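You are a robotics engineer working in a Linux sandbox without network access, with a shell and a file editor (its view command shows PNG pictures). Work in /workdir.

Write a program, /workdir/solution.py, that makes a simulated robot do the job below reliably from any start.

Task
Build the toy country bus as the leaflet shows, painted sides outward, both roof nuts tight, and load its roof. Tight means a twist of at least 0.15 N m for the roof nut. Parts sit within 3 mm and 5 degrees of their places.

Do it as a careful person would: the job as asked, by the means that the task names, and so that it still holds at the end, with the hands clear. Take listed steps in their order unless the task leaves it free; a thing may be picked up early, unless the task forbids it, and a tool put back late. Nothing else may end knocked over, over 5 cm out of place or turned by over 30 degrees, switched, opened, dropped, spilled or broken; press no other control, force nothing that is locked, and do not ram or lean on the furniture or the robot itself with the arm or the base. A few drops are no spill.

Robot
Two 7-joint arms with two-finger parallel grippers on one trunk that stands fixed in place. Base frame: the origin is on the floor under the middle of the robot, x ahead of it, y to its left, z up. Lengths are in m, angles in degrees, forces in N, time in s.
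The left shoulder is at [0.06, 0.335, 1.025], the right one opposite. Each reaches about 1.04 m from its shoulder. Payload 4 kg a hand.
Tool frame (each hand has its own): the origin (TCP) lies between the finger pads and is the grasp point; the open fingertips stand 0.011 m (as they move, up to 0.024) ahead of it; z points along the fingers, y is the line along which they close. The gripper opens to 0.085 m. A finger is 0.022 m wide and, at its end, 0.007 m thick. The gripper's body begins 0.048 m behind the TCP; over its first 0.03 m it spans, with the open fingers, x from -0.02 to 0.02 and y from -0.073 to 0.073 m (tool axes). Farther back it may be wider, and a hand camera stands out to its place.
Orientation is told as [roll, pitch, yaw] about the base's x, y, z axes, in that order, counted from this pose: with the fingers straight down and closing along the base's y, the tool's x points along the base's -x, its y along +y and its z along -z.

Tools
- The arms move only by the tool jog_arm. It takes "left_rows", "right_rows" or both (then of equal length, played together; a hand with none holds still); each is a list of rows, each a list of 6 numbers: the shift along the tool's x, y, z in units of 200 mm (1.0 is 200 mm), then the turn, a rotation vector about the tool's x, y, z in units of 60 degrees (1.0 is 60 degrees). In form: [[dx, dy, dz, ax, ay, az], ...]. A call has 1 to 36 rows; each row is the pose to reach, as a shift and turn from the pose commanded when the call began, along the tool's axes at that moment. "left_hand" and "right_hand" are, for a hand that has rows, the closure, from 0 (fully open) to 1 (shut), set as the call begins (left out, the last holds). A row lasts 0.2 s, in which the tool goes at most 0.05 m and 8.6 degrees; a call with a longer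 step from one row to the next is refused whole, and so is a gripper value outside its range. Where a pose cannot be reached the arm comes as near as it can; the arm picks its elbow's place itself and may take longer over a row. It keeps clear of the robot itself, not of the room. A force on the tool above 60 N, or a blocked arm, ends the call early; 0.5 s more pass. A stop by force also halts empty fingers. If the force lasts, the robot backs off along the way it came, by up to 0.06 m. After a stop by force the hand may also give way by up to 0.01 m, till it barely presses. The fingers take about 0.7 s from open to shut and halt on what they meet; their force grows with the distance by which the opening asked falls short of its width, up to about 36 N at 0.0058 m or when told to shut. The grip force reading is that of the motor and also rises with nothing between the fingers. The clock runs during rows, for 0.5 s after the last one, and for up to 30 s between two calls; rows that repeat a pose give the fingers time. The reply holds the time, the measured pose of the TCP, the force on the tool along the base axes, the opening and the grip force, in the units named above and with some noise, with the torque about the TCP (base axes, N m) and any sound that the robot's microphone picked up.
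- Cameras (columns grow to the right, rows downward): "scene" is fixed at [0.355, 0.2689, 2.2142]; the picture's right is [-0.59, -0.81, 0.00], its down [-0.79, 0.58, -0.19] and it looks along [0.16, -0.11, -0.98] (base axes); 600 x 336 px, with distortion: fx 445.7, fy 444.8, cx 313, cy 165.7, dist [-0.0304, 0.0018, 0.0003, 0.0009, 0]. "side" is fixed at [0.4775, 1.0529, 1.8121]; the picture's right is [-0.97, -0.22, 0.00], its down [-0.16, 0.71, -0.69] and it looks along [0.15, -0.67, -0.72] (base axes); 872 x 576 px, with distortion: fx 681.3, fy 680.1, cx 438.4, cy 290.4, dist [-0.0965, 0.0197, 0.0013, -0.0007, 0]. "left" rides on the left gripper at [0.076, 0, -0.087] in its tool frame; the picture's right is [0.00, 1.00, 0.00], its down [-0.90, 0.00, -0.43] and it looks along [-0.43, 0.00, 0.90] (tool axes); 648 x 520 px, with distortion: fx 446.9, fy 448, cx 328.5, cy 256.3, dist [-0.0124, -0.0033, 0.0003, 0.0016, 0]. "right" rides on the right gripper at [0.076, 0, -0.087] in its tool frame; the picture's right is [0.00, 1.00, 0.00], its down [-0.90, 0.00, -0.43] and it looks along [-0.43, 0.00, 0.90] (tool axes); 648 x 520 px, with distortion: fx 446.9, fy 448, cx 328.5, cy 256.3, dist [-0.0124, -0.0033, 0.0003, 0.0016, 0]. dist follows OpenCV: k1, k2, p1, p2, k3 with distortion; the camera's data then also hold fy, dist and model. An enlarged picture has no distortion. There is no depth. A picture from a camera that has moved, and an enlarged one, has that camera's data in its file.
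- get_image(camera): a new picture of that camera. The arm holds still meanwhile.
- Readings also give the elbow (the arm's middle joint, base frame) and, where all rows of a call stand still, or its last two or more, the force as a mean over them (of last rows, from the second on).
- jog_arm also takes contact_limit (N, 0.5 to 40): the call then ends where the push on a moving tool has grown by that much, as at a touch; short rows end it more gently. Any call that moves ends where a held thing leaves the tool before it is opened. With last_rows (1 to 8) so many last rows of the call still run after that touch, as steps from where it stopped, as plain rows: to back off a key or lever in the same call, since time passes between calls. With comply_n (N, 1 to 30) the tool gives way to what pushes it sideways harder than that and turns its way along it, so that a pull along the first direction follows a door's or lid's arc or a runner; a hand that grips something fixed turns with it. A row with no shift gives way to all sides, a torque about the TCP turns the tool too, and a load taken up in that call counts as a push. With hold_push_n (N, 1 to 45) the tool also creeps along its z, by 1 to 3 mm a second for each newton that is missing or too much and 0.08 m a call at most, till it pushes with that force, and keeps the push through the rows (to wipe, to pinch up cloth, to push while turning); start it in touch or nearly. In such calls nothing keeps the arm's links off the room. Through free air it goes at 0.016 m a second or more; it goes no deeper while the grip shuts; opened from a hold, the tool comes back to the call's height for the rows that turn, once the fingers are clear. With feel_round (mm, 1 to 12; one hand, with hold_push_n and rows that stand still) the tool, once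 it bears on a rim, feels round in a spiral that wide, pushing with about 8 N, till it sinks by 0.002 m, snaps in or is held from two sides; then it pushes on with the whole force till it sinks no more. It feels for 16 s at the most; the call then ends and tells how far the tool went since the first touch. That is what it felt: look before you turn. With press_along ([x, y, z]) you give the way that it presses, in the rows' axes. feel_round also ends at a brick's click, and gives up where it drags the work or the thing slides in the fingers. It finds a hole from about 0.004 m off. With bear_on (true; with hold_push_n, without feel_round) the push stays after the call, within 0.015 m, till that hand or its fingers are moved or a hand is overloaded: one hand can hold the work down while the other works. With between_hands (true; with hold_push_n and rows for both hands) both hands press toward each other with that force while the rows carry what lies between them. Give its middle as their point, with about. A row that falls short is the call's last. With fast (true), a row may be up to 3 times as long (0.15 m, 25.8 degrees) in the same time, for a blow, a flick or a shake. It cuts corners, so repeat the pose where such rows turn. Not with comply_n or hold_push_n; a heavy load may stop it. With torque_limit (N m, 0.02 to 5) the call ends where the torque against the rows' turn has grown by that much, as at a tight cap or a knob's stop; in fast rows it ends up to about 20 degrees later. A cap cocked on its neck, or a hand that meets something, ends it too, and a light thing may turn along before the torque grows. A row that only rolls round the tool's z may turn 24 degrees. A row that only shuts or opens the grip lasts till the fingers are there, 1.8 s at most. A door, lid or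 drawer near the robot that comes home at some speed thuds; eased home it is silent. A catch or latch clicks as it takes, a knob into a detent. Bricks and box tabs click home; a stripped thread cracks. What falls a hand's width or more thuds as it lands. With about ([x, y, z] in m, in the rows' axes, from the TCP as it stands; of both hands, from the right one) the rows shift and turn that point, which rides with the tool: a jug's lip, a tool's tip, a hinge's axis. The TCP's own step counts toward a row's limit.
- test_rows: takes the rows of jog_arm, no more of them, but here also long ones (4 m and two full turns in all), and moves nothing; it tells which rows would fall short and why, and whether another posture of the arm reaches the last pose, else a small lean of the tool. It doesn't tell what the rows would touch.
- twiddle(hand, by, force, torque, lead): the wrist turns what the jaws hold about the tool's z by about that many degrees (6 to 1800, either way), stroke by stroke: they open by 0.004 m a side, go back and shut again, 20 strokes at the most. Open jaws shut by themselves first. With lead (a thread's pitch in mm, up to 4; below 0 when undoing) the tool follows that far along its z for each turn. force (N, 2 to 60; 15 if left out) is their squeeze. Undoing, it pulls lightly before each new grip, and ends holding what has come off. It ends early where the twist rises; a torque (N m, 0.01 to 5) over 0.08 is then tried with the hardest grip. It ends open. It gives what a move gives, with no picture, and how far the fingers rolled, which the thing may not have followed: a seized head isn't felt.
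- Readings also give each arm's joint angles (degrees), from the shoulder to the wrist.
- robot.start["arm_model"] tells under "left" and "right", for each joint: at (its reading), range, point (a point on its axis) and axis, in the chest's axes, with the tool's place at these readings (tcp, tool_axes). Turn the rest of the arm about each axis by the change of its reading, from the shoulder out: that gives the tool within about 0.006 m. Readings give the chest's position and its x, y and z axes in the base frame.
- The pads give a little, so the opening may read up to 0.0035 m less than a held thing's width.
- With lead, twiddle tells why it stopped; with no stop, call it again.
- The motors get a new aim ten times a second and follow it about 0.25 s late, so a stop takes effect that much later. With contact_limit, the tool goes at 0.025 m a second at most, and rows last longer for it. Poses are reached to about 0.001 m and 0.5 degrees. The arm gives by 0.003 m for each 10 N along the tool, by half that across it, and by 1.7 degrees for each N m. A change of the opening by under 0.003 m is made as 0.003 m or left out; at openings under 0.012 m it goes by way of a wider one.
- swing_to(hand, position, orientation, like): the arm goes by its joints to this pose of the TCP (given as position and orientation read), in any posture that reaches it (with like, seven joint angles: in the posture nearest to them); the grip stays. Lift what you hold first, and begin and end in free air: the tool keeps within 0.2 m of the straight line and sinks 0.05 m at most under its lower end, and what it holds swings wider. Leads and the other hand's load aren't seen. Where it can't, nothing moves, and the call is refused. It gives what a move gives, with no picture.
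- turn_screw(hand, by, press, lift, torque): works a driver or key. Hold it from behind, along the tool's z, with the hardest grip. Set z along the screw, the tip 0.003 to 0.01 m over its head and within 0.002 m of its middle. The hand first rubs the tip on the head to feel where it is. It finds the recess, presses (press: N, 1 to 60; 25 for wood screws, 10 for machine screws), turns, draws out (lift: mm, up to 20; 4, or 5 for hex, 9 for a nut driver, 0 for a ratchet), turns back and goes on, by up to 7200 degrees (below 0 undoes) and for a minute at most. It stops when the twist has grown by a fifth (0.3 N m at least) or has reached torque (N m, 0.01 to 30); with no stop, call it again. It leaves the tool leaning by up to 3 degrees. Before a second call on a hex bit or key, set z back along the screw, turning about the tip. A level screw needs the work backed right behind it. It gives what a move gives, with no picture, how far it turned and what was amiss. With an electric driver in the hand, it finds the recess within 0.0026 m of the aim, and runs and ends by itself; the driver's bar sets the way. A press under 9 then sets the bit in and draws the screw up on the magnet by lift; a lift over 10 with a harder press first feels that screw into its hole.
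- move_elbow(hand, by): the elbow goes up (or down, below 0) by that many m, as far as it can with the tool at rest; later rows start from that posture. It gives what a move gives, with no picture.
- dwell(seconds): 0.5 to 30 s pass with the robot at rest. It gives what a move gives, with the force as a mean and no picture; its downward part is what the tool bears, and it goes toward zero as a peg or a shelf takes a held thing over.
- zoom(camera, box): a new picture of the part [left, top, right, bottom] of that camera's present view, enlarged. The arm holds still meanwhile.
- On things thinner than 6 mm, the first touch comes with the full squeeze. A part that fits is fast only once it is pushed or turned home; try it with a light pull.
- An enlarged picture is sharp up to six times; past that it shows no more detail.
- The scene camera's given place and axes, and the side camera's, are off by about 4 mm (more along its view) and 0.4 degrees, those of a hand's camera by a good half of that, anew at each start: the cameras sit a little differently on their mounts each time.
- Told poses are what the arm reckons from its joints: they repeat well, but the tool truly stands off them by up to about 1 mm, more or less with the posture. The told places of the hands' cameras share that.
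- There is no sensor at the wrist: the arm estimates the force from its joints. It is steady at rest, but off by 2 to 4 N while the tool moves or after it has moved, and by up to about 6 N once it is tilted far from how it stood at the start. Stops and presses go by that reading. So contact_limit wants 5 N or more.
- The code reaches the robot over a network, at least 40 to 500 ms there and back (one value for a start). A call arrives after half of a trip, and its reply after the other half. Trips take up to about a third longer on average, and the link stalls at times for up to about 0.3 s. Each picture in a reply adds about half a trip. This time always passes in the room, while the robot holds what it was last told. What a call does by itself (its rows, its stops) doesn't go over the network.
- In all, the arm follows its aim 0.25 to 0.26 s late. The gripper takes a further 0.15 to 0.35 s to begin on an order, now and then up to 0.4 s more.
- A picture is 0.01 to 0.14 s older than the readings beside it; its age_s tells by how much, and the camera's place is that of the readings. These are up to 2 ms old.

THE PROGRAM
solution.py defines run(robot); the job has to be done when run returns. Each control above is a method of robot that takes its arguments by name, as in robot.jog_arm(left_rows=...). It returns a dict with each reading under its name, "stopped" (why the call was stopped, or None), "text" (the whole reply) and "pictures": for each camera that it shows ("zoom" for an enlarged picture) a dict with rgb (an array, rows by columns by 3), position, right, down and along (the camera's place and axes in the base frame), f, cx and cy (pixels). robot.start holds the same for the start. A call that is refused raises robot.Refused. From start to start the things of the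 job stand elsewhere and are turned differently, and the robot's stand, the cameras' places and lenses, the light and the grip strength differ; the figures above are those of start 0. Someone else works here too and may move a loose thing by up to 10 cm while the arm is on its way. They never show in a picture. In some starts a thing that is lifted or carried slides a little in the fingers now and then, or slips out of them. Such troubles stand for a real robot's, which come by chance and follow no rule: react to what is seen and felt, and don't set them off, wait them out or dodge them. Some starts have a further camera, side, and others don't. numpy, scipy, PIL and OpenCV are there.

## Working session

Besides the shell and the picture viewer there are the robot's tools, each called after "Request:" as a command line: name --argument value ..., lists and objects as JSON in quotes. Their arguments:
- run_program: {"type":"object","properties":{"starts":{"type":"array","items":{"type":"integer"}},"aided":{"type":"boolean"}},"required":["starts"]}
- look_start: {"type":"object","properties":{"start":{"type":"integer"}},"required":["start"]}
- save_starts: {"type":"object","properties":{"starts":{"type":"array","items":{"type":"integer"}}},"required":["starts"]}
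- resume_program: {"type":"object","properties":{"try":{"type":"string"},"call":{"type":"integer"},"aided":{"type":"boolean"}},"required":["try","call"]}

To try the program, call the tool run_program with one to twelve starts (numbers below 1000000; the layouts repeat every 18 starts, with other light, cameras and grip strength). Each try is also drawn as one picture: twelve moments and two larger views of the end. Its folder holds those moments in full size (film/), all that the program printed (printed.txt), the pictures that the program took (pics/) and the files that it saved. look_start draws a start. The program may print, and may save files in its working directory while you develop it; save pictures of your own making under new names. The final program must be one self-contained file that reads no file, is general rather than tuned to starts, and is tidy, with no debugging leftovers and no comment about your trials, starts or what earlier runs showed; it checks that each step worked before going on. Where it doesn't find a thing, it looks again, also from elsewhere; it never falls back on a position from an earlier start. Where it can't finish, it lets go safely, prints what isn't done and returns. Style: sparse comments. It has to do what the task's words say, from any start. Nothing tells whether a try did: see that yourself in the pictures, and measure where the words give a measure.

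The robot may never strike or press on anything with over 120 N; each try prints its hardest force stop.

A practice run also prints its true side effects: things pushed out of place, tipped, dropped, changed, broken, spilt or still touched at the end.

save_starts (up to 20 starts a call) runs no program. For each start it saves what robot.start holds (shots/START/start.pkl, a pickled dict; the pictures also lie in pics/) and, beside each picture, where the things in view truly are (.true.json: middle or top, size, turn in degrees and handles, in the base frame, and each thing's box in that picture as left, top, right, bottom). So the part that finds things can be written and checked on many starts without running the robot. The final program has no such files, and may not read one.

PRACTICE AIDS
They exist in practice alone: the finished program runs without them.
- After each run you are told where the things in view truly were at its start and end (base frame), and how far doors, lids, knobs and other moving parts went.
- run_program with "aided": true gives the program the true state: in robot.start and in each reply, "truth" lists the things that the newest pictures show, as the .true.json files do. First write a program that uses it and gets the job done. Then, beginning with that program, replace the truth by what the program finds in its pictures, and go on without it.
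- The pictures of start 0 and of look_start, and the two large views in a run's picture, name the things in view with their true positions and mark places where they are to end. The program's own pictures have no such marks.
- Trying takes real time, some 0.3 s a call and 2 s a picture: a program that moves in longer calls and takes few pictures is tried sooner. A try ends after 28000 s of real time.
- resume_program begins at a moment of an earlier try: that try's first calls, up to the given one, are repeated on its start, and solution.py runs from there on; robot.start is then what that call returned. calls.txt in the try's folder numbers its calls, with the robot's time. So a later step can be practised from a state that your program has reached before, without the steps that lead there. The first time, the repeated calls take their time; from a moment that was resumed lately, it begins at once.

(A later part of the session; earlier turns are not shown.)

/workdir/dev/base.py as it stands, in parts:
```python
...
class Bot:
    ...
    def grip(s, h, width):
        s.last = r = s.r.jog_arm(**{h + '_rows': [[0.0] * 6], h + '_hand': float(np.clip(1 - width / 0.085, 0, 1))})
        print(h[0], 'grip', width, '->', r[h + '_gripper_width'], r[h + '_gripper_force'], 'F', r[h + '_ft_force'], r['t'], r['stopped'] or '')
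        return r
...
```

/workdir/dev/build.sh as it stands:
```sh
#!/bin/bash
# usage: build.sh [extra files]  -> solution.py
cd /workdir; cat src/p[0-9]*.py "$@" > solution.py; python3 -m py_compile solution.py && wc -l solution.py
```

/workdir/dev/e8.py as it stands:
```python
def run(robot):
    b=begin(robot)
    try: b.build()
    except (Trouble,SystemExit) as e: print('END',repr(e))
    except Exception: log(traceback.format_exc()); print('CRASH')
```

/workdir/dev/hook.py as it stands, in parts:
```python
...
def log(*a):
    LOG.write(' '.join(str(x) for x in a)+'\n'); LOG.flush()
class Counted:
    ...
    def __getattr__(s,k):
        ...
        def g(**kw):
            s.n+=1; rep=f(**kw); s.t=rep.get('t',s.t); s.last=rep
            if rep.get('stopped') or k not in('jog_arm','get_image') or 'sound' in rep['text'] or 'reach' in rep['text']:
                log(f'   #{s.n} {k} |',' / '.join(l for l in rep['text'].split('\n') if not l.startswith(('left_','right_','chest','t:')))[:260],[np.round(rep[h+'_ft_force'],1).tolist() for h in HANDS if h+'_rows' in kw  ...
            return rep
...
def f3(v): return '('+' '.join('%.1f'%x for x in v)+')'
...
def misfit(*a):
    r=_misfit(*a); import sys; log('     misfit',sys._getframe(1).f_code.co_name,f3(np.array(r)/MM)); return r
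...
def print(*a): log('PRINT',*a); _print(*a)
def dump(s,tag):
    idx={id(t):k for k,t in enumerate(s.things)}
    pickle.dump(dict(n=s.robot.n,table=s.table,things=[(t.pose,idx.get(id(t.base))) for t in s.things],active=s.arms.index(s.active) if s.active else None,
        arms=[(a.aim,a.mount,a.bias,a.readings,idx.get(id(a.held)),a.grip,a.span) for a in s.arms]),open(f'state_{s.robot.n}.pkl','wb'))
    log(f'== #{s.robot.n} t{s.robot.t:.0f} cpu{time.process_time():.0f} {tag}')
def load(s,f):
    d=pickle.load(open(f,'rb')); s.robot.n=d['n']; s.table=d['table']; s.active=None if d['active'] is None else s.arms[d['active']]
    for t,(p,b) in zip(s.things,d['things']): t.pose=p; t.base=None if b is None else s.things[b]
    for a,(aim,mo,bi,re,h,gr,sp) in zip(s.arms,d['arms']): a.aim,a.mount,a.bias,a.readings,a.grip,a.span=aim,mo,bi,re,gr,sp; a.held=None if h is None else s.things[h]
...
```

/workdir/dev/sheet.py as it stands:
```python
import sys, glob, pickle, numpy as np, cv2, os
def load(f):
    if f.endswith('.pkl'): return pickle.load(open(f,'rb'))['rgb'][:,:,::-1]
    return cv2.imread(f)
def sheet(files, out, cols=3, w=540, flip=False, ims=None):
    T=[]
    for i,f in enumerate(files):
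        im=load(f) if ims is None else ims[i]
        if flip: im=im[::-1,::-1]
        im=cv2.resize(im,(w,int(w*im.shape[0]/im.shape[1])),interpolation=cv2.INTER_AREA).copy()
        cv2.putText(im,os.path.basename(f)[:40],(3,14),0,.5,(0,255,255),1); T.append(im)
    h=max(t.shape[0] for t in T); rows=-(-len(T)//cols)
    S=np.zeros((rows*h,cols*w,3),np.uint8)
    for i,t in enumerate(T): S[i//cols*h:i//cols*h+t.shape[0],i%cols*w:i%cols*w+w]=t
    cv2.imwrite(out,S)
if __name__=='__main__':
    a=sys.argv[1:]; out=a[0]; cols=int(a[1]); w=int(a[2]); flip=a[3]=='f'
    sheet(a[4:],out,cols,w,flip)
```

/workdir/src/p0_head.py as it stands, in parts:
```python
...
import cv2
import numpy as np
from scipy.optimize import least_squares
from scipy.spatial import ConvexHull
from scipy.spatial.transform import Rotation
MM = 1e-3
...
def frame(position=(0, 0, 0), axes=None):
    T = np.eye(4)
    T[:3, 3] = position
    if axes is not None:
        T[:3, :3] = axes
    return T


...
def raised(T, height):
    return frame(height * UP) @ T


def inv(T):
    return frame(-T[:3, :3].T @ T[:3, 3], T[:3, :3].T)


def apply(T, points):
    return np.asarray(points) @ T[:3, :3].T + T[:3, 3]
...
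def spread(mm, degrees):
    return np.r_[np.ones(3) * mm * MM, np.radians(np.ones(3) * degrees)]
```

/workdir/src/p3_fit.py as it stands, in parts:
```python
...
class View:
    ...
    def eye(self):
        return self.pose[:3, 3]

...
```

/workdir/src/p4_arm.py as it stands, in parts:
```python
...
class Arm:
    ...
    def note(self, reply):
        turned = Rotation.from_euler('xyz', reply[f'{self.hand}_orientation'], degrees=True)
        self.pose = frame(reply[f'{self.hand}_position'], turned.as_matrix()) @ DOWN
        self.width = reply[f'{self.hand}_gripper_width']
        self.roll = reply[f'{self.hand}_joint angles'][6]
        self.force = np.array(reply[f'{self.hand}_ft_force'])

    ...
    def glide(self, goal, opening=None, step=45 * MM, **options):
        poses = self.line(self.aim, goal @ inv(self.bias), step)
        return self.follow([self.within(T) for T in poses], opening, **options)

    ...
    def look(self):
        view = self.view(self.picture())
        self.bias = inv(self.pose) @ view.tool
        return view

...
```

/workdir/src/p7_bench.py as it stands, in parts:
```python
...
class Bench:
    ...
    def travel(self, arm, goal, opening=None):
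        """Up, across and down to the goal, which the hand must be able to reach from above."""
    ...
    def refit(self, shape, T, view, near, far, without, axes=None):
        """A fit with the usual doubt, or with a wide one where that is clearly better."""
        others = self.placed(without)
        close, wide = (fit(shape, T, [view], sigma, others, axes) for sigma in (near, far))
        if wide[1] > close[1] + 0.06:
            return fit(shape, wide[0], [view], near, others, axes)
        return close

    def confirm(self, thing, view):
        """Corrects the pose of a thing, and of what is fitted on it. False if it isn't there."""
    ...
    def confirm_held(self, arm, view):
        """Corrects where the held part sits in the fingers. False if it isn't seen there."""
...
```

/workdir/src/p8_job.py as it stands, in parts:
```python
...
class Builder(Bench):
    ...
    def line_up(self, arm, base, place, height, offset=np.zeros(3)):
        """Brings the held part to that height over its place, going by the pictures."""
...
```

View /workdir/runs/012_start0/film.png

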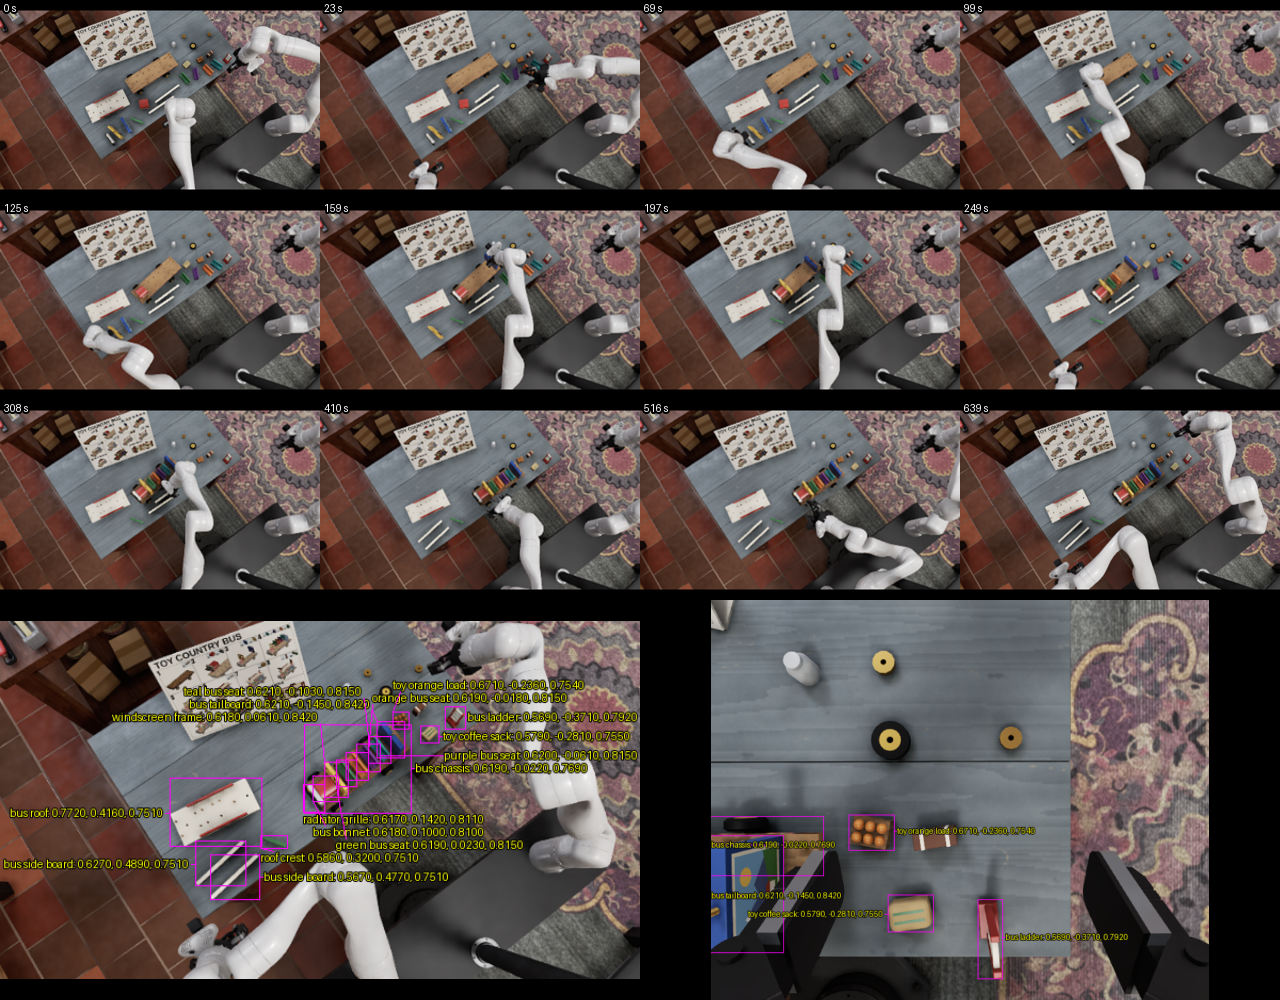

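```bash
cd /workdir && cat > dev/sh.py <<'E'
import sys,cv2,numpy as np,glob,os
# usage: sh.py run n1 n2 ... -> v/s.jpg
run=glob.glob(f'/workdir/runs/{sys.argv[1]}*')[0]
ims=[]
for a in sys.argv[2:]:
    n,_,k=a.partition(':')
    for f in sorted(glob.glob(f'{run}/fits/{int(n):04d}_{k}*.jpg'))[:1]:
        im=cv2.imread(f); cv2.putText(im,os.path.basename(f),(5,20),0,0.6,(0,255,255),2); ims.append(im)
c=2 if len(ims)<=4 else 3
while len(ims)%c: ims.append(ims[0]*0)
im=np.vstack([np.hstack(ims[i:i+c]) for i in range(0,len(ims),c)])
cv2.imwrite('/workdir/v/s.jpg',im,[1,88])
E
python3 dev/sh.py 012_start0 239 247 274 326; grep -n "purple" -A12 runs/012_start13/log.txt | sed -n 14,50p | cut -c1-170
```

```text
--
137:== #157 t266 cpu58 purple seat
138: #157 t266 take purple seat m3.6 left w8 o20 at (9.0 -5.0 58.6) yaw 177>182 lean (-0.9 -20.0) ease 88 43 from (589.4 -139.1) to (758.1 22.3)
139:   #160 fit purple seat q0.95 (1.1 -0.3 -0.7)(-0.1 -0.0 0.4)
140-     misfit take (-0.7 1.3)
141-   #164 gripped 8.0 (0.1 0.0 0.2)(0.0 0.0 0.0)
142:   #168 fit purple seat held q0.94 (-0.9 0.1 -0.1)(-0.0 -0.2 0.1)
143-   #168 fit chassis q0.91 (-0.3 0.2 -0.2)(0.0 -0.2 0.0)
144-     misfit line_up (14.1 1.9)
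145-   #170 jog_arm | left joints allow a turn about the tool's z of: [220.0, -160.0] / stopped in row 5 (left hand): the force on the tool changed by as much as was aske
146:   #171 fit purple seat held q0.97 (0.9 -0.0 1.1)(-0.1 -0.4 -0.1)
147-   #171 fit chassis q0.90 (0.1 0.1 -0.0)(0.0 0.1 -0.1)
148-     misfit insert (8.3 1.3)
149:   #173 fit purple seat held q0.96 (0.0 -0.1 0.2)(-0.1 -0.2 0.1)
150-   #173 fit chassis q0.91 (0.4 0.3 -1.0)(-0.1 -0.0 0.0)
151-     misfit line_up (12.5 1.5)
152:   #176 fit purple seat held q0.93 (-1.0 -0.4 1.6)(-0.1 0.3 -0.1)
153-   #176 fit chassis q0.91 (0.5 1.1 -2.6)(0.0 -0.1 0.2)
154-     misfit insert (6.1 3.6)
155:   #178 fit purple seat held q0.93 (0.0 -0.1 0.1)(0.0 0.1 -0.0)
156-   #178 fit chassis q0.76 (1.6 0.3 -2.0)(-0.2 -0.1 1.1)
157-     misfit insert (7.8 14.8)
158:   #180 fit purple seat held q0.93 (-0.0 0.1 -0.6)(-0.2 0.1 0.4)
159-   #180 fit chassis q0.67 (3.3 3.2 -0.2)(0.1 -0.1 0.8)
160-PRINT Trying again: the bus is not seen under the hand.
161:   #184 fit purple seat held q0.94 (0.9 -0.1 1.1)(-0.0 -0.4 0.3)
162: #187 t308 take purple seat m3.4 left w8 o20 at (9.0 -5.0 60.5) yaw 181>186 lean (0.4 -20.0) ease 73 27 from (578.0 -160.8) to (760.3 13.3)
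163:   #190 fit purple seat q0.95 (0.2 0.8 -0.3)(-0.1 -0.0 -0.2)
164-     misfit take (-0.3 0.9)
165-   #194 gripped 8.0 (-0.9 0.0 0.1)(0.0 -0.1 0.0)
166:   #198 fit purple seat held q0.95 (0.2 0.1 0.4)(-0.1 -0.4 0.1)
167-   #198 fit chassis q0.61 (-2.0 3.1 1.5)(0.3 0.3 2.5)
168-PRINT Trying again: the bus is not seen under the hand.
169:   #203 fit purple seat held q0.95 (0.1 -0.1 0.1)(0.0 -0.4 0.2)
170: #206 t332 take purple seat m3.4 left w8 o20 at (9.0 -5.0 60.5) yaw 181>186 lean (0.3 -20.0) ease 56 27 from (590.0 -173.7) to (760.3 13.3)
171:   #209 fit purple seat q0.97 (-0.6 0.5 -0.1)(-0.0 -0.0 -0.3)
172-     misfit take (-0.0 0.9)
```

View /workdir/v/s.jpg

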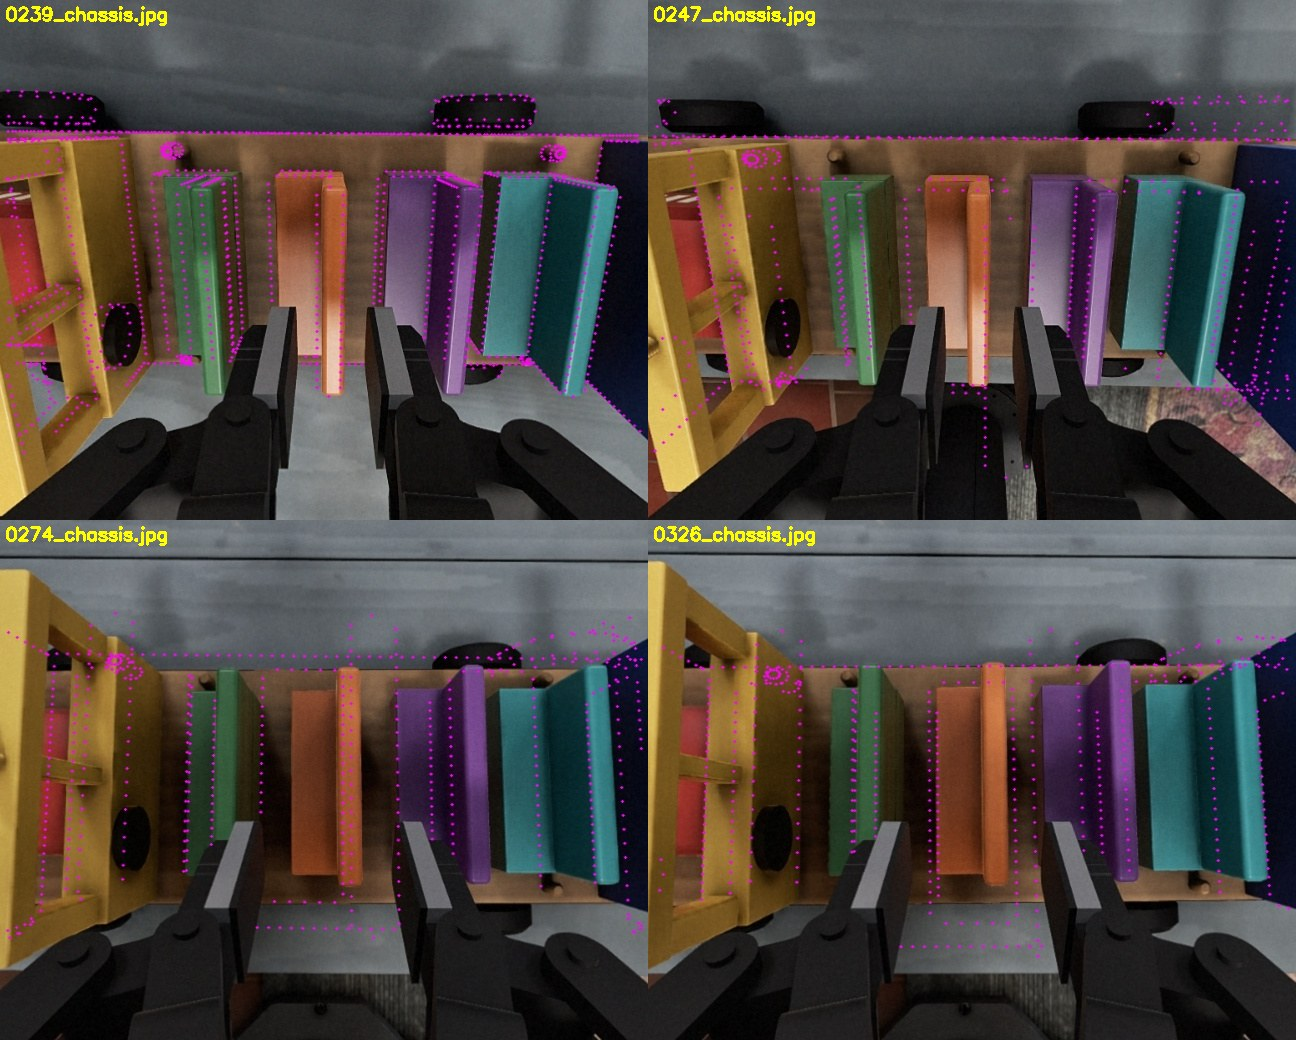

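```bash
cd /workdir && python3 - <<'E'
s=open('src/p0_head.py').read()
s=s.replace('''def inv(T):
    return frame(-T[:3, :3].T @ T[:3, 3], T[:3, :3].T)


''','').replace("import numpy as np\n","import numpy as np\nfrom numpy.linalg import inv\n")
open('src/p0_head.py','w').write(s)
s=open('dev/hook.py').read()
s=s.replace("if not l.startswith(('left_','right_','chest','t:'))","if not l.startswith(('left_','right_','chest','t:','left joints allow','right joints allow'))")
open('dev/hook.py','w').write(s)
E
grep -n "#170" runs/012_start13/log.txt; sed -n '168,172p' runs/012_start13/calls.txt | cut -c1-300; python3 - <<'E'
import pickle,numpy as np,glob
for f in sorted(glob.glob('/workdir/runs/012_start13/state_*.pkl'),key=lambda f:int(f.split('_')[-1][:-4])):
    d=pickle.load(open(f,'rb')); R=d['things'][0][0][:3,:3]; print(f[-14:],np.abs(R@R.T-np.eye(3)).max())
E
```

```text
145:   #170 jog_arm | left joints allow a turn about the tool's z of: [220.0, -160.0] / stopped in row 5 (left hand): the force on the tool changed by as much as was asked; the commanded pose now lies on the row's line, as far along as the tool got [[-0.4, -1.9, 2.0]]
168 284.3 s get_image
169 285.8 s jog_arm
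170 287.7 s jog_arm
171 287.9 s get_image
172 290.0 s jog_arm
3/state_28.pkl 2.220446049250313e-16
3/state_56.pkl 5.859757123971576e-13
3/state_77.pkl 4.746159021351559e-11
3/state_97.pkl 3.844187856927306e-09
/state_120.pkl 9.344336424632615e-07
/state_139.pkl 7.568678218650149e-05
/state_157.pkl 0.0020450758997525575
```

```bash
cd /workdir && cat > dev/e9.py <<'E'
def txt(rep): log('      ',' / '.join(l for l in rep['text'].split('\n') if not l.startswith(('chest','left_elbow','right_elbow','left_joint','right_joint')))[:900])
def screw_on(self,arm,base,place):
    thing=arm.held
    goal = base.pose @ place @ inv(arm.grip)
    self.travel(arm, raised(goal, 12*MM))
    self.line_up(arm,base,place,11*MM)
    dump(self,'nut lined up')
    log('grip',f3(arm.grip[:3,3]/MM))
    goal=base.pose@place
    arm.glide(raised(goal,2*MM)@inv(arm.grip),step=2*MM,contact_limit=6)
    v=arm.look(); self.confirm_held(arm,v); self.confirm(base,v); misfit(thing.shape,thing.pose,base.pose@place)
    dump(self,'nut touched')
    for k in range(3):
        rep=self.robot.twiddle(hand=arm.hand,by=360,force=15,torque=0.2,lead=1.5); txt(rep); arm.note(rep); arm.aim=arm.pose
        v=arm.look(); self.confirm(base,v)
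        T,q=self.refit(thing.shape,raised(base.pose@place,4*MM),v,np.r_[.3*MM,.3*MM,3*MM,np.radians([.1,.1,10])],spread(3,5),[thing]); misfit(thing.shape,T,base.pose@place)
    raise SystemExit
Builder.screw_on=screw_on
E
dev/build.sh dev/hook.py dev/e9.py dev/e8.py
```

```text
1502 solution.py
```

Request:
run_program --starts '[0,13,2,7]'

```text
start 0: the program ran to its end; ended at 436 s after 285 calls; force stops 0; side effects: none; picture: runs/013_start0/film.png
truly, at the start (base frame, m): bus chassis middle [0.777, 0.073, 0.769], turned -92.0 degrees; radiator grille middle [0.589, 0.514, 0.761], turned -86.0 degrees; bus bonnet middle [0.646, 0.225, 0.76], turned -118.0 degrees; windscreen frame middle [0.598, 0.46, 0.792], turned -77.0 degrees; bus tailboard middle [0.593, 0.385, 0.792], turned -94.0 degrees; green bus seat middle [0.627, -0.077, 0.765], turned -86.0 degrees; orange bus seat middle [0.586, -0.228, 0.765], turned -84.0 degrees; purple bus seat middle [0.614, -0.153, 0.765], turned -116.0 degrees; teal bus seat middle [0.581, -0.297, 0.765], turned -73.0 degrees; bus side board middle [0.578, 0.141, 0.751], turned -91.0 degrees; bus side board middle [0.614, 0.07, 0.751], turned -89.0 degrees; bus roof middle [0.772, 0.416, 0.751], turned -99.0 degrees; roof crest middle [0.586, 0.32, 0.751], turned -56.0 degrees; bus ladder middle [0.569, -0.371, 0.792], turned -86.0 degrees; toy coffee sack middle [0.696, -0.144, 0.755], turned -81.0 degrees; toy orange load middle [0.671, -0.236, 0.754], turned -100.0 degrees
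truly, at the end (base frame, m): bus chassis middle [0.618, -0.024, 0.769], turned -89.0 degrees; radiator grille middle [0.616, 0.14, 0.811], turned -89.0 degrees; bus bonnet middle [0.617, 0.098, 0.81], turned -90.0 degrees; windscreen frame middle [0.617, 0.059, 0.842], turned -89.0 degrees; bus tailboard middle [0.619, -0.146, 0.842], turned -90.0 degrees; green bus seat middle [0.618, 0.022, 0.815], turned -89.0 degrees; orange bus seat middle [0.618, -0.02, 0.815], turned -89.0 degrees; purple bus seat middle [0.619, -0.062, 0.815], turned -89.0 degrees; teal bus seat middle [0.619, -0.104, 0.815], turned -90.0 degrees; bus side board middle [0.627, 0.49, 0.751], turned -81.0 degrees; bus side board middle [0.579, 0.479, 0.746], turned -82.0 degrees; bus roof middle [0.772, 0.416, 0.751], turned -99.0 degrees; roof crest middle [0.586, 0.32, 0.751], turned -56.0 degrees; bus ladder middle [0.569, -0.371, 0.792], turned -86.0 degrees; toy coffee sack middle [0.58, -0.281, 0.755], turned -81.0 degrees; toy orange load middle [0.671, -0.236, 0.754], turned -100.0 degrees
Trying again: the fingers missed the board.
Trying again: the board has moved.
Trying again: the fingers missed the board.
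Trying again: the fingers missed the board.
Trying again: the fingers missed the board.
END Trouble('the step with the board failed again and again')

start 13: the program ran to its end; ended at 356 s after 220 calls; force stops 0; side effects: none; picture: runs/013_start13/film.png
truly, at the start (base frame, m): bus chassis middle [0.779, 0.06, 0.769], turned -83.0 degrees; radiator grille middle [0.657, 0.516, 0.761], turned -87.0 degrees; bus bonnet middle [0.609, 0.212, 0.76], turned -91.0 degrees; windscreen frame middle [0.664, 0.454, 0.792], turned -69.0 degrees; bus tailboard middle [0.651, 0.355, 0.792], turned -69.0 degrees; green bus seat middle [0.584, -0.069, 0.765], turned -83.0 degrees; orange bus seat middle [0.612, -0.211, 0.765], turned -108.0 degrees; purple bus seat middle [0.59, -0.14, 0.765], turned -93.0 degrees; teal bus seat middle [0.579, -0.277, 0.765], turned -106.0 degrees; bus side board middle [0.55, 0.064, 0.751], turned -91.0 degrees; bus side board middle [0.668, 0.108, 0.751], turned -90.0 degrees; bus roof middle [0.83, 0.43, 0.751], turned -70.0 degrees; roof crest middle [0.611, 0.285, 0.751], turned -106.0 degrees; bus ladder middle [0.626, -0.339, 0.792], turned -113.0 degrees; toy coffee sack middle [0.655, -0.082, 0.755], turned -90.0 degrees; toy orange load middle [0.695, -0.229, 0.754], turned -82.0 degrees
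truly, at the end (base frame, m): bus chassis middle [0.758, 0.061, 0.769], turned -88.0 degrees; radiator grille middle [0.752, 0.225, 0.811], turned -88.0 degrees; bus bonnet middle [0.754, 0.184, 0.81], turned -89.0 degrees; windscreen frame middle [0.756, 0.144, 0.842], turned -88.0 degrees; bus tailboard middle [0.762, -0.061, 0.842], turned -88.0 degrees; green bus seat middle [0.757, 0.107, 0.815], turned -88.0 degrees; orange bus seat middle [0.758, 0.065, 0.815], turned -88.0 degrees; purple bus seat middle [0.759, 0.023, 0.815], turned -88.0 degrees; teal bus seat middle [0.761, -0.019, 0.815], turned -88.0 degrees; bus side board middle [0.674, 0.415, 0.751], turned -88.0 degrees; bus side board middle [0.668, 0.108, 0.751], turned -90.0 degrees; bus roof middle [0.83, 0.43, 0.751], turned -70.0 degrees; roof crest middle [0.611, 0.285, 0.751], turned -106.0 degrees; bus ladder middle [0.626, -0.339, 0.792], turned -113.0 degrees; toy coffee sack middle [0.655, -0.082, 0.755], turned -90.0 degrees; toy orange load middle [0.695, -0.229, 0.754], turned -82.0 degrees
Trying again: no way was found to move the board.
Trying again: no way was found to move the board.
Trying again: no way was found to move the board.
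Trying again: no way was found to move the board.
Trying again: no way was found to move the board.
Trying again: the step with the board failed again and again.
Trying again: no way was found to move the board.
Trying again: no way was found to move the board.
Trying again: no way was found to move the board.
Trying again: no way was found to move the board.
Trying again: no way was found to move the board.
Trying again: the step with the board failed again and again.
Trying again: no way was found to move the board.
Trying again: no way was found to move the board.
Trying again: no way was found to move the board.
Trying again: no way was found to move the board.
Trying again: no way was found to move the board.
Trying again: the step with the board failed again and again.
Trying again: no way was found to move the board.
Trying again: no way was found to move the board.
Trying again: no way was found to move the board.
Trying again: no way was found to move the board.
Trying again: no way was found to move the board.
Trying again: the step with the board failed again and again.
Trying again: no way was found to move the board.
Trying again: no way was found to move the board.
Trying again: no way was found to move the board.
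Trying again: no way was found to move the board.
Trying again: no way was found to move the board.
Trying again: the step with the board failed again and again.
END Trouble('the step with the orange seat failed again and again')

start 2: the program ran to its end; ended at 524 s after 310 calls; force stops 0; side effects: none; picture: runs/013_start2/film.png
truly, at the start (base frame, m): bus chassis middle [0.748, 0.086, 0.769], turned -90.0 degrees; radiator grille middle [0.594, 0.54, 0.761], turned -77.0 degrees; bus bonnet middle [0.582, 0.221, 0.76], turned -58.0 degrees; windscreen frame middle [0.6, 0.453, 0.792], turned -70.0 degrees; bus tailboard middle [0.59, 0.347, 0.792], turned -83.0 degrees; green bus seat middle [0.619, -0.077, 0.765], turned -114.0 degrees; orange bus seat middle [0.592, -0.211, 0.765], turned -79.0 degrees; purple bus seat middle [0.622, -0.149, 0.765], turned -81.0 degrees; teal bus seat middle [0.596, -0.276, 0.765], turned -79.0 degrees; bus side board middle [0.576, 0.065, 0.751], turned -89.0 degrees; bus side board middle [0.612, 0.068, 0.751], turned -93.0 degrees; bus roof middle [0.798, 0.439, 0.751], turned -61.0 degrees; roof crest middle [0.596, 0.285, 0.751], turned -84.0 degrees; bus ladder middle [0.717, -0.297, 0.792], turned -121.0 degrees; toy coffee sack middle [0.709, -0.149, 0.755], turned -81.0 degrees; toy orange load middle [0.71, -0.227, 0.754], turned -90.0 degrees
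truly, at the end (base frame, m): bus chassis middle [0.616, -0.025, 0.769], turned -90.0 degrees; radiator grille middle [0.616, 0.139, 0.811], turned -90.0 degrees; bus bonnet middle [0.616, 0.097, 0.81], turned -91.0 degrees; windscreen frame middle [0.616, 0.058, 0.842], turned -90.0 degrees; bus tailboard middle [0.617, -0.147, 0.842], turned -90.0 degrees; green bus seat middle [0.617, 0.021, 0.815], turned -90.0 degrees; orange bus seat middle [0.616, -0.021, 0.815], turned -90.0 degrees; purple bus seat middle [0.617, -0.063, 0.815], turned -90.0 degrees; teal bus seat middle [0.617, -0.105, 0.815], turned -90.0 degrees; bus side board middle [0.651, 0.429, 0.751], turned -80.0 degrees; bus side board middle [0.559, 0.427, 0.746], turned -79.0 degrees; bus roof middle [0.798, 0.439, 0.751], turned -61.0 degrees; roof crest middle [0.596, 0.285, 0.751], turned -84.0 degrees; bus ladder middle [0.717, -0.297, 0.792], turned -121.0 degrees; toy coffee sack middle [0.627, -0.28, 0.755], turned -80.0 degrees; toy orange load middle [0.71, -0.227, 0.754], turned -90.0 degrees
Trying again: the left arm was stopped: stopped in row 2 (left hand): the held thing left the tool; the commanded pose is now the measured one.
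Trying again: the board has moved.
Trying again: the board was not where it had been.
Trying again: the board has moved.
Trying again: the board was not where it had been.
END Trouble('the step with the board failed again and again')

start 7: the program ran to its end; ended at 462 s after 317 calls; force stops 0; side effects: none; picture: runs/013_start7/film.png
truly, at the start (base frame, m): bus chassis middle [0.767, 0.062, 0.769], turned -94.0 degrees; radiator grille middle [0.596, 0.548, 0.761], turned -104.0 degrees; bus bonnet middle [0.613, 0.218, 0.76], turned -79.0 degrees; windscreen frame middle [0.601, 0.429, 0.792], turned -80.0 degrees; bus tailboard middle [0.623, 0.345, 0.792], turned -80.0 degrees; green bus seat middle [0.624, -0.087, 0.765], turned -106.0 degrees; orange bus seat middle [0.577, -0.24, 0.765], turned -84.0 degrees; purple bus seat middle [0.587, -0.178, 0.765], turned -65.0 degrees; teal bus seat middle [0.592, -0.287, 0.765], turned -86.0 degrees; bus side board middle [0.582, 0.045, 0.751], turned -87.0 degrees; bus side board middle [0.632, 0.054, 0.751], turned -99.0 degrees; bus roof middle [0.768, 0.412, 0.751], turned -100.0 degrees; roof crest middle [0.603, 0.294, 0.751], turned -71.0 degrees; bus ladder middle [0.6, -0.356, 0.792], turned -104.0 degrees; toy coffee sack middle [0.681, -0.158, 0.755], turned -88.0 degrees; toy orange load middle [0.692, -0.235, 0.754], turned -98.0 degrees
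truly, at the end (base frame, m): bus chassis middle [0.618, -0.025, 0.769], turned -90.0 degrees; radiator grille middle [0.617, 0.139, 0.811], turned -89.0 degrees; bus bonnet middle [0.617, 0.097, 0.81], turned -90.0 degrees; windscreen frame middle [0.617, 0.058, 0.842], turned -90.0 degrees; bus tailboard middle [0.619, -0.147, 0.842], turned -90.0 degrees; green bus seat middle [0.617, 0.021, 0.815], turned -90.0 degrees; orange bus seat middle [0.618, -0.021, 0.815], turned -90.0 degrees; purple bus seat middle [0.618, -0.063, 0.815], turned -89.0 degrees; teal bus seat middle [0.618, -0.105, 0.815], turned -90.0 degrees; bus side board middle [0.638, 0.464, 0.751], turned -85.0 degrees; bus side board middle [0.588, 0.44, 0.746], turned -85.0 degrees; bus roof middle [0.768, 0.412, 0.751], turned -100.0 degrees; roof crest middle [0.603, 0.294, 0.751], turned -71.0 degrees; bus ladder middle [0.6, -0.356, 0.792], turned -104.0 degrees; toy coffee sack middle [0.603, -0.268, 0.755], turned -85.0 degrees; toy orange load middle [0.692, -0.235, 0.754], turned -98.0 degrees
Trying again: the left arm was stopped: stopped in row 2 (left hand): the held thing left the tool; the commanded pose is now the measured one.
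Trying again: the left arm was stopped: stopped in row 2 (left hand): the held thing left the tool; the commanded pose is now the measured one.
END Trouble('the board was not found')
```

```bash
cd /workdir && sed -i 's/^def print(\*a): log(.PRINT.,\*a); _print(\*a)/def print(*a):\n    log("PRINT",*a)\n    if not str(a[0]).startswith("Trying"): _print(*a)/' dev/hook.py && for s in 0 2 7; do echo "--- $s"; grep -v "misfit\|search" runs/013_start$s/log.txt | sed -n '/take board/,$p' | cut -c1-190 | head -34; done; grep "take" runs/013_start13/log.txt | grep -v misfit | tail -3
```

```text
--- 0
 #190 t302 take board m3.4 left w12 o20 at (2.5 0.0 28.7) yaw 271>278 lean (5.0 0.0) ease 47 147 from (614.2 70.7) to (566.5 477.0)
   #195 fit board q1.00 (-0.3 -0.8 1.0)(-0.0 -0.0 -0.1)
   #199 gripped 11.8 (0.1 0.0 0.1)(0.0 -0.0 0.0)
   #203 fit board held q0.98 (-0.0 -0.0 0.8)(0.3 0.0 -0.1)
 #206 t327 take board m4.0 left w12 o24 at (-0.1 0.0 30.0) yaw 269>278 lean (-0.0 -0.2) ease 77 137 from (577.7 142.1) to (626.5 489.2)
   #209 fit board q1.00 (0.2 -1.6 1.4)(-0.0 0.0 -0.0)
   #213 gripped 11.8 (0.2 0.0 -0.4)(0.0 -0.0 0.0)
   #217 fit board held q0.99 (0.1 0.0 -0.1)(0.1 0.0 0.0)
 #220 t346 take sack m3.9 right w34 o46 at (0.0 0.0 36.5) yaw 99>98 lean (-0.0 0.1) ease 55 142 from (697.7 -142.4) to (580.6 -279.0)
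   #225 fit sack q0.92 (-0.3 0.5 -0.3)(0.0 0.0 -0.1)
   #229 gripped 34.0 (0.0 0.0 -0.1)(0.0 0.2 0.0)
   #233 fit sack held q0.87 (0.1 0.3 -2.6)(0.5 -0.1 -0.1)
 #236 t370 take orange seat m3.8 left w8 o20 at (9.0 -2.5 56.5) yaw 188>180 lean (1.4 -9.9) ease 45 88 from (723.6 80.8) to (616.9 -25.4)
   #241 fit chassis q0.92 (-0.7 -0.5 0.1)(0.1 -0.1 0.3)
   #245 gripped 8.1 (0.8 -0.0 0.2)(0.0 0.3 0.0)
   #250 fit chassis q0.91 (0.5 0.4 -0.0)(0.0 0.0 0.1)
== #250 t393 cpu68 board
 #250 t393 take board m-0.4 left w12 o24 at (-7.5 0.0 43.5) yaw 278>91 lean (4.9 0.7) ease 151 13 from (567.7 477.1) to (663.2 -41.8)
   #254 fit board q1.00 (-0.7 0.3 -0.0)(0.0 0.0 0.4)
   #258 jog_arm | stopped in row 1 (left hand): the held thing left the tool; the commanded pose is now the measured one [[1.0, 0.6, 0.9]]
PRINT Trying again: the fingers missed the board.
 #259 t409 take board m-0.4 left w12 o24 at (-7.5 0.0 43.5) yaw 279>91 lean (4.9 0.7) ease 150 13 from (567.0 477.4) to (663.2 -41.8)
   #262 fit board q0.89 (8.5 -4.8 -1.8)(0.2 -0.9 -0.2)
PRINT Trying again: the board has moved.
 #262 t412 take board m-0.4 left w12 o24 at (-7.5 0.0 43.6) yaw 278>91 lean (5.1 -0.2) ease 148 13 from (575.7 472.7) to (663.2 -41.8)
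   #264 fit board q0.77 (0.1 -0.7 -1.4)(0.0 0.0 -0.1)
PRINT Trying again: the fingers missed the board.
 #269 t419 take board m-0.4 left w12 o24 at (-7.5 0.0 43.6) yaw 278>91 lean (5.1 -0.2) ease 148 13 from (575.8 472.0) to (663.2 -41.8)
   #272 fit board q0.79 (-0.3 0.2 -1.3)(0.0 0.0 -0.0)
PRINT Trying again: the fingers missed the board.
 #277 t427 take board m-0.4 left w12 o24 at (-7.6 0.0 43.7) yaw 278>91 lean (5.1 -0.2) ease 149 12 from (575.5 472.2) to (663.2 -41.8)
   #280 fit board q0.80 (0.4 -0.4 -1.3)(0.0 0.0 0.0)
PRINT Trying again: the fingers missed the board.
PRINT END Trouble('the step with the board failed again and again')
--- 2
 #194 t307 take board m2.2 left w12 o18 at (7.5 0.0 29.6) yaw 87>100 lean (34.9 -2.8) ease 28 144 from (611.9 68.3) to (566.6 429.0)
   #198 fit board q0.99 (1.1 -0.8 1.9)(-0.0 0.0 -0.1)
   #202 gripped 12.1 (-0.4 0.0 -0.3)(0.0 0.1 0.0)
   #206 fit board held q0.94 (-0.1 0.8 -3.5)(0.1 0.0 0.0)
 #209 t328 take board m4.0 left w12 o24 at (-0.0 0.0 28.5) yaw 271>280 lean (0.0 -0.5) ease 50 126 from (575.3 65.1) to (650.6 428.8)
   #213 fit board q0.99 (0.9 0.4 1.0)(0.0 -0.0 -0.1)
   #217 gripped 12.1 (-0.7 0.0 0.3)(0.0 0.1 0.0)
   #221 fit board held q0.96 (-0.1 -0.0 -1.8)(-0.3 -0.1 -0.1)
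 #224 t352 take sack m3.9 right w48 o60 at (0.0 0.0 36.5) yaw 188>190 lean (-0.1 -0.0) ease 47 151 from (707.7 -148.6) to (625.2 -279.1)
   #228 fit sack q0.85 (-1.2 -0.9 -0.9)(0.0 0.0 0.9)
   #232 gripped 48.1 (0.4 0.0 -0.3)(0.0 0.1 0.0)
   #236 fit sack held q0.87 (-0.3 0.6 1.4)(-0.2 0.4 0.2)
 #239 t376 take orange seat m3.8 left w8 o20 at (9.0 -0.1 48.6) yaw 190>180 lean (0.9 -4.9) ease 42 68 from (705.9 94.3) to (614.7 -25.6)
   #244 fit chassis q0.87 (-0.5 -0.7 0.6)(0.0 -0.4 0.2)
   #248 gripped 7.9 (0.4 0.0 -0.2)(0.0 -0.0 0.0)
   #253 fit chassis q0.87 (0.7 -0.3 0.7)(0.2 -0.1 0.0)
== #253 t399 cpu68 board
 #253 t399 take board m-0.4 left w12 o24 at (-7.5 0.0 43.5) yaw 280>90 lean (4.9 0.9) ease 130 13 from (567.3 429.4) to (661.5 -43.3)
   #257 fit board q0.99 (0.3 -0.6 0.1)(0.1 0.0 0.1)
   #261 gripped 12.1 (-0.3 0.0 -0.7)(0.0 0.0 0.0)
   #262 jog_arm | stopped in row 2 (left hand): the held thing left the tool; the commanded pose is now the measured one [[1.3, 0.1, -0.2]]
PRINT Trying again: the left arm was stopped: stopped in row 2 (left hand): the held thing left the tool; the commanded pose is now the measured one.
 #263 REFIND board
  mark not cream -0.05
  mark not cream 1.32
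  refound (553.3 426.5 730.4) (-0.0 0.0 1.0) -80
 #276 t442 take board m-0.4 left w12 o24 at (-7.5 0.0 43.6) yaw 280>90 lean (5.0 0.4) ease 128 13 from (553.3 426.5) to (661.5 -43.3)
   #279 fit board q0.79 (-11.3 -4.0 0.4)(-0.1 0.5 0.0)
PRINT Trying again: the board has moved.
 #279 t452 take board m-0.4 left w12 o24 at (-7.5 0.0 43.5) yaw 280>90 lean (4.9 0.9) ease 128 13 from (541.9 422.5) to (661.5 -43.3)
   #281 fit board q0.65 (-0.4 -0.0 -0.1)(-0.0 -0.0 0.1)
 #281 REFIND board
  mark not cream -0.2
  mark not cream 1.17
--- 7
 #223 t324 take board m1.9 left w12 o18 at (7.5 0.0 35.6) yaw 261>275 lean (9.7 -2.4) ease 68 134 from (632.4 53.0) to (578.8 439.8)
   #228 fit board q0.99 (-0.0 0.9 1.1)(0.0 -0.0 0.0)
   #231 gripped 12.0 (0.0 0.0 2.1)(0.0 0.1 0.0)
   #235 fit board held q0.99 (0.1 0.0 0.6)(0.1 0.0 0.2)
 #238 t347 take board m4.0 left w12 o24 at (-0.0 0.0 28.5) yaw 273>275 lean (0.0 -0.6) ease 39 129 from (582.8 43.8) to (638.8 463.8)
   #241 fit board q0.99 (-0.1 0.7 1.2)(0.0 0.0 0.0)
   #245 gripped 12.0 (-0.2 0.0 -0.2)(0.0 -0.1 0.0)
   #249 fit board held q0.98 (0.1 0.0 0.1)(0.1 0.0 0.1)
   #251 jog_arm | stopped in row 2 (left hand): the force on the tool changed by as much as was asked; the commanded pose now lies on the row's line, as far along as the tool got [[-1.1, -0.
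 #252 t364 take sack m3.9 right w34 o46 at (0.0 0.0 30.5) yaw 92>95 lean (0.0 -0.0) ease 75 130 from (682.5 -159.2) to (603.6 -268.2)
   #257 fit sack q0.92 (-0.1 1.0 0.2)(0.1 0.0 0.1)
   #261 gripped 34.0 (1.1 0.0 1.4)(0.0 -0.0 0.0)
   #265 fit sack held q0.87 (-0.1 1.0 -0.6)(-0.0 -0.0 0.0)
 #268 t386 take orange seat m3.8 left w8 o20 at (9.0 -2.5 56.5) yaw 185>180 lean (0.8 -10.0) ease 38 86 from (726.6 69.4) to (616.3 -26.7)
   #273 fit chassis q0.88 (-0.1 -0.7 1.0)(-0.1 -0.3 0.0)
   #277 gripped 8.0 (0.4 0.0 0.2)(0.0 -0.1 0.0)
   #282 fit chassis q0.89 (1.2 0.8 1.2)(0.1 -0.2 0.2)
== #282 t408 cpu73 board
 #282 t408 take board m-0.4 left w12 o24 at (-7.5 0.0 43.5) yaw 275>90 lean (5.0 0.4) ease 148 11 from (579.2 440.1) to (662.9 -43.3)
   #286 fit board q0.99 (-0.0 -0.7 0.2)(0.1 0.0 -0.0)
   #290 gripped 12.0 (-0.1 0.0 0.1)(0.0 0.2 0.0)
   #291 jog_arm | stopped in row 2 (left hand): the held thing left the tool; the commanded pose is now the measured one [[-1.1, 0.3, 1.6]]
PRINT Trying again: the left arm was stopped: stopped in row 2 (left hand): the held thing left the tool; the commanded pose is now the measured one.
 #292 REFIND board
PRINT END Trouble('the board was not found')
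 #164 t270 take purple seat m3.6 left w8 o20 at (9.0 -4.9 57.6) yaw 177>182 lean (-1.1 -20.0) ease 89 40 from (589.6 -139.1) to (759.4 22.7)
 #186 t298 take teal seat m0.4 left w74 o85 at (10.1 0.0 44.5) yaw 74>92 lean (-43.3 12.1) ease 25 18 from (578.2 -276.0) to (760.5 -19.0)
 #204 t329 take board m4.0 left w12 o24 at (0.0 0.0 29.7) yaw 269>272 lean (-0.0 -0.2) ease 52 105 from (549.0 65.5) to (674.8 415.0)
```

```bash
cd /workdir && cat dev/lib.py | head -70 && cat dev/t8.py | head -40 && python3 - <<'E'
import json,glob
f=glob.glob('/workdir/shots/4/**/*.true.json',recursive=True); print(f); d=json.load(open(f[0])); print(str(d)[:700])
E
```

```text
import glob, pickle, json, os, sys, time
for _f in sorted(glob.glob('/workdir/src/p[0-9]*.py')):
    exec(compile(open(_f).read(), _f, 'exec'))
sys.path.insert(0,'/workdir/dev')
from sheet import sheet
def pk(f): return pickle.load(open(f,'rb'))
def loadpic(f):
    d=json.load(open(f[:-4]+'.json')); d={k:(np.array(v) if isinstance(v,list) else v) for k,v in d.items()}
    d['rgb']=cv2.imread(f)[:,:,::-1].copy(); return d
def overlay(view, items, scale=1.0, crop=None, others=()):
    im=cv2.resize(view.rgb[:,:,::-1],None,fx=scale,fy=scale,interpolation=cv2.INTER_CUBIC).copy(); allp=[]
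    for shape,T in items:
        p,a,w=shape.outline(apply(inv(T),view.eye)); P=apply(T,p); P=P[view.sees(P,[o for o in others if o[1] is not T])]
        if len(P)==0: continue
        uv=(view.project(P)+0.5)*scale-0.5; allp.append(uv)
        for u,v in uv: cv2.circle(im,(int(u*16),int(v*16)),16,(255,0,255),-1,cv2.LINE_AA,4)
    if crop and allp:
        uv=np.vstack(allp); c=(uv.min(0)+uv.max(0))/2; h=max(uv.max(0)-uv.min(0))/2+crop
        M=np.array([[1,0,h-c[0]],[0,1,h-c[1]]]); im=cv2.warpAffine(im,M,(int(2*h),int(2*h)))
    return im
def tool(s,h): return frame(s[h+'_position'],Rotation.from_euler('xyz',s[h+'_orientation'],degrees=True).as_matrix()@np.diag([-1,1,-1]))
NAMES={'bus chassis':'chassis','radiator grille':'grille','bus bonnet':'bonnet','windscreen frame':'windscreen','bus tailboard':'tailboard','green bus seat':'green seat','orange bus seat':'orange seat','purple bus seat':'purple seat','teal bus seat':'teal seat','bus side board':'board','bus roof':'roof','roof crest':'crest','bus ladder':'ladder','toy coffee sack':'sack','toy orange load':'oranges'}
def truth_of(i):
    out=[]
    for t in json.load(open(f'/workdir/shots/{i%18}/pics/000_scene.true.json'))['things']:
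        n=NAMES[t['name']]; sh=SHAPES[n]; T=upright(*t['centre'][:2],0.74,t['yaw'])@frame((-sh.middle[0],-sh.middle[1],-sh.points[:,2].min())); out.append((n,T))
    return out
class FakeRobot:
    def __init__(s,i): s.start=pk(f'/workdir/shots/{i}/start.pkl')
TABLE0=frame((0.87,0.08,0.74))
def survey_views(i,run='011',with_start=False):
    r=FakeRobot(i); arms={h:Arm(r,h) for h in HANDS}; rec=pk(f'/workdir/runs/{run}_start{i}/survey.pkl'); views=[]
    for h,a in arms.items():
        pics=[p for hh,p,_ in rec if hh==h]+([r.start['pictures'][h]] if with_start else []); a.calibrate(pics); views+=[a.view(p) for p in pics]
    return views,arms,View(rec[-1][1])
from lib import *
i=int(sys.argv[1]); r=FakeRobot(i); arms=[Arm(r,h) for h in HANDS]; f=pk(f'found{i}.pkl'); tr=dict(truth_of(i))
things=[[n,SHAPES[n],tr[n] if n in('windscreen','tailboard','bonnet','ladder','sack','oranges') else T,False] for n,T in f]
print([len(c) for c in hand_cloud(20)])
def show(p):
    if not p: return 'NONE'
    a=p.arm; s=p.start@p.grasp; g=p.goal@p.grasp
    return f'{p.merit:.2f} {a.hand} w{p.width/MM:.0f} o{p.opening/MM:.0f} at {(p.grasp[:3,3]/MM).round(1)} yaw {a.attitude(s)[0]:.0f}>{a.attitude(g)[0]:.0f} lean {a.attitude(s)[1].round()}>{a.attitude(g)[1].round()} ease {a.ease(s)/MM:.0f} {a.ease(g)/MM:.0f}'
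get=lambda n:next(t for t in things if t[0]==n and not t[3])
ch=get('chassis'); roof=get('roof')
for n,base,(x,y,z,yaw) in STEPS:
    if n=='board' and not any(t[0]=='board' and t[3] for t in things):
        D=upright(0.615,-0.03,0.79,-90)@inv(ch[2])
        for t in things:
            if t[3] or t is ch: t[2]=D@t[2]
        for t,xx in zip([t for t in things if t[0]=='board'],(0.56,0.61)): t[2]=upright(xx,0.47,0.74,-90)
        get('sack')[2]=upright(0.58,-0.29,0.74,-90)
    t=get(n); goal=(ch if base=='chassis' else roof)[2]@upright(x*MM,y*MM,z*MM,yaw); t0=time.time()
    before=Relief([(u[1],u[2]) for u in things],TABLE0); after=Relief([(u[1],u[2]) for u in things if u is not t],TABLE0); t1=time.time()
    sy=[turn('z',a) for a in range(0,180,30)] if n in ROUND else [np.eye(4)]
    p=best_plan(arms,t[1],[(t[2]@S,0) for S in sy],[(raised(goal@S,d*MM),0.3*d) for S in sy+[S@turn('z',180) for S in sy]*(n in ROUND) for d in ((0,3,5) if n=='board' else (0,))],before,after,[0] if n=='nut' else range(-50,51,5))
    print(f'{n:11s} {t1-t0:.1f} {time.time()-t1:.1f}',show(p),'drop %.0f'%((p.goal-goal)[2,3]/MM) if p else '')
    t[2]=goal; t[3]=True
['/workdir/shots/4/pics/000_side.true.json', '/workdir/shots/4/pics/000_scene.true.json', '/workdir/shots/4/pics/000_right.true.json', '/workdir/shots/4/pics/000_left.true.json']
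{'time_s': 0.0, 'things': [{'name': 'bus chassis', 'centre': [0.731, 0.081, 0.769], 'size': [0.336, 0.136, 0.059], 'yaw': -88.0, 'tilt': 0, 'foot_top_z': [0.74, 0.799], 'box': [382, 218, 472, 315]}, {'name': 'radiator grille', 'centre': [0.643, 0.557, 0.761], 'size': [0.024, 0.09, 0.042], 'yaw': -103.0, 'tilt': 0, 'foot_top_z': [0.74, 0.782], 'box': [350, 399, 384, 436]}, {'name': 'bus bonnet', 'centre': [0.595, 0.199, 0.76], 'size': [0.056, 0.056, 0.041], 'yaw': -92.0, 'tilt': 0, 'foot_top_z': [0.74, 0.781], 'box': [443, 300, 474, 332]}, {'name': 'windscreen frame', 'centre': [0.594, 0.445, 0.792], 'size': [0.02, 0.1, 0.104], 'yaw': -107.0, 'tilt': 0, 'foot_top_z': [0.74, 0.844], 'box': [39
```

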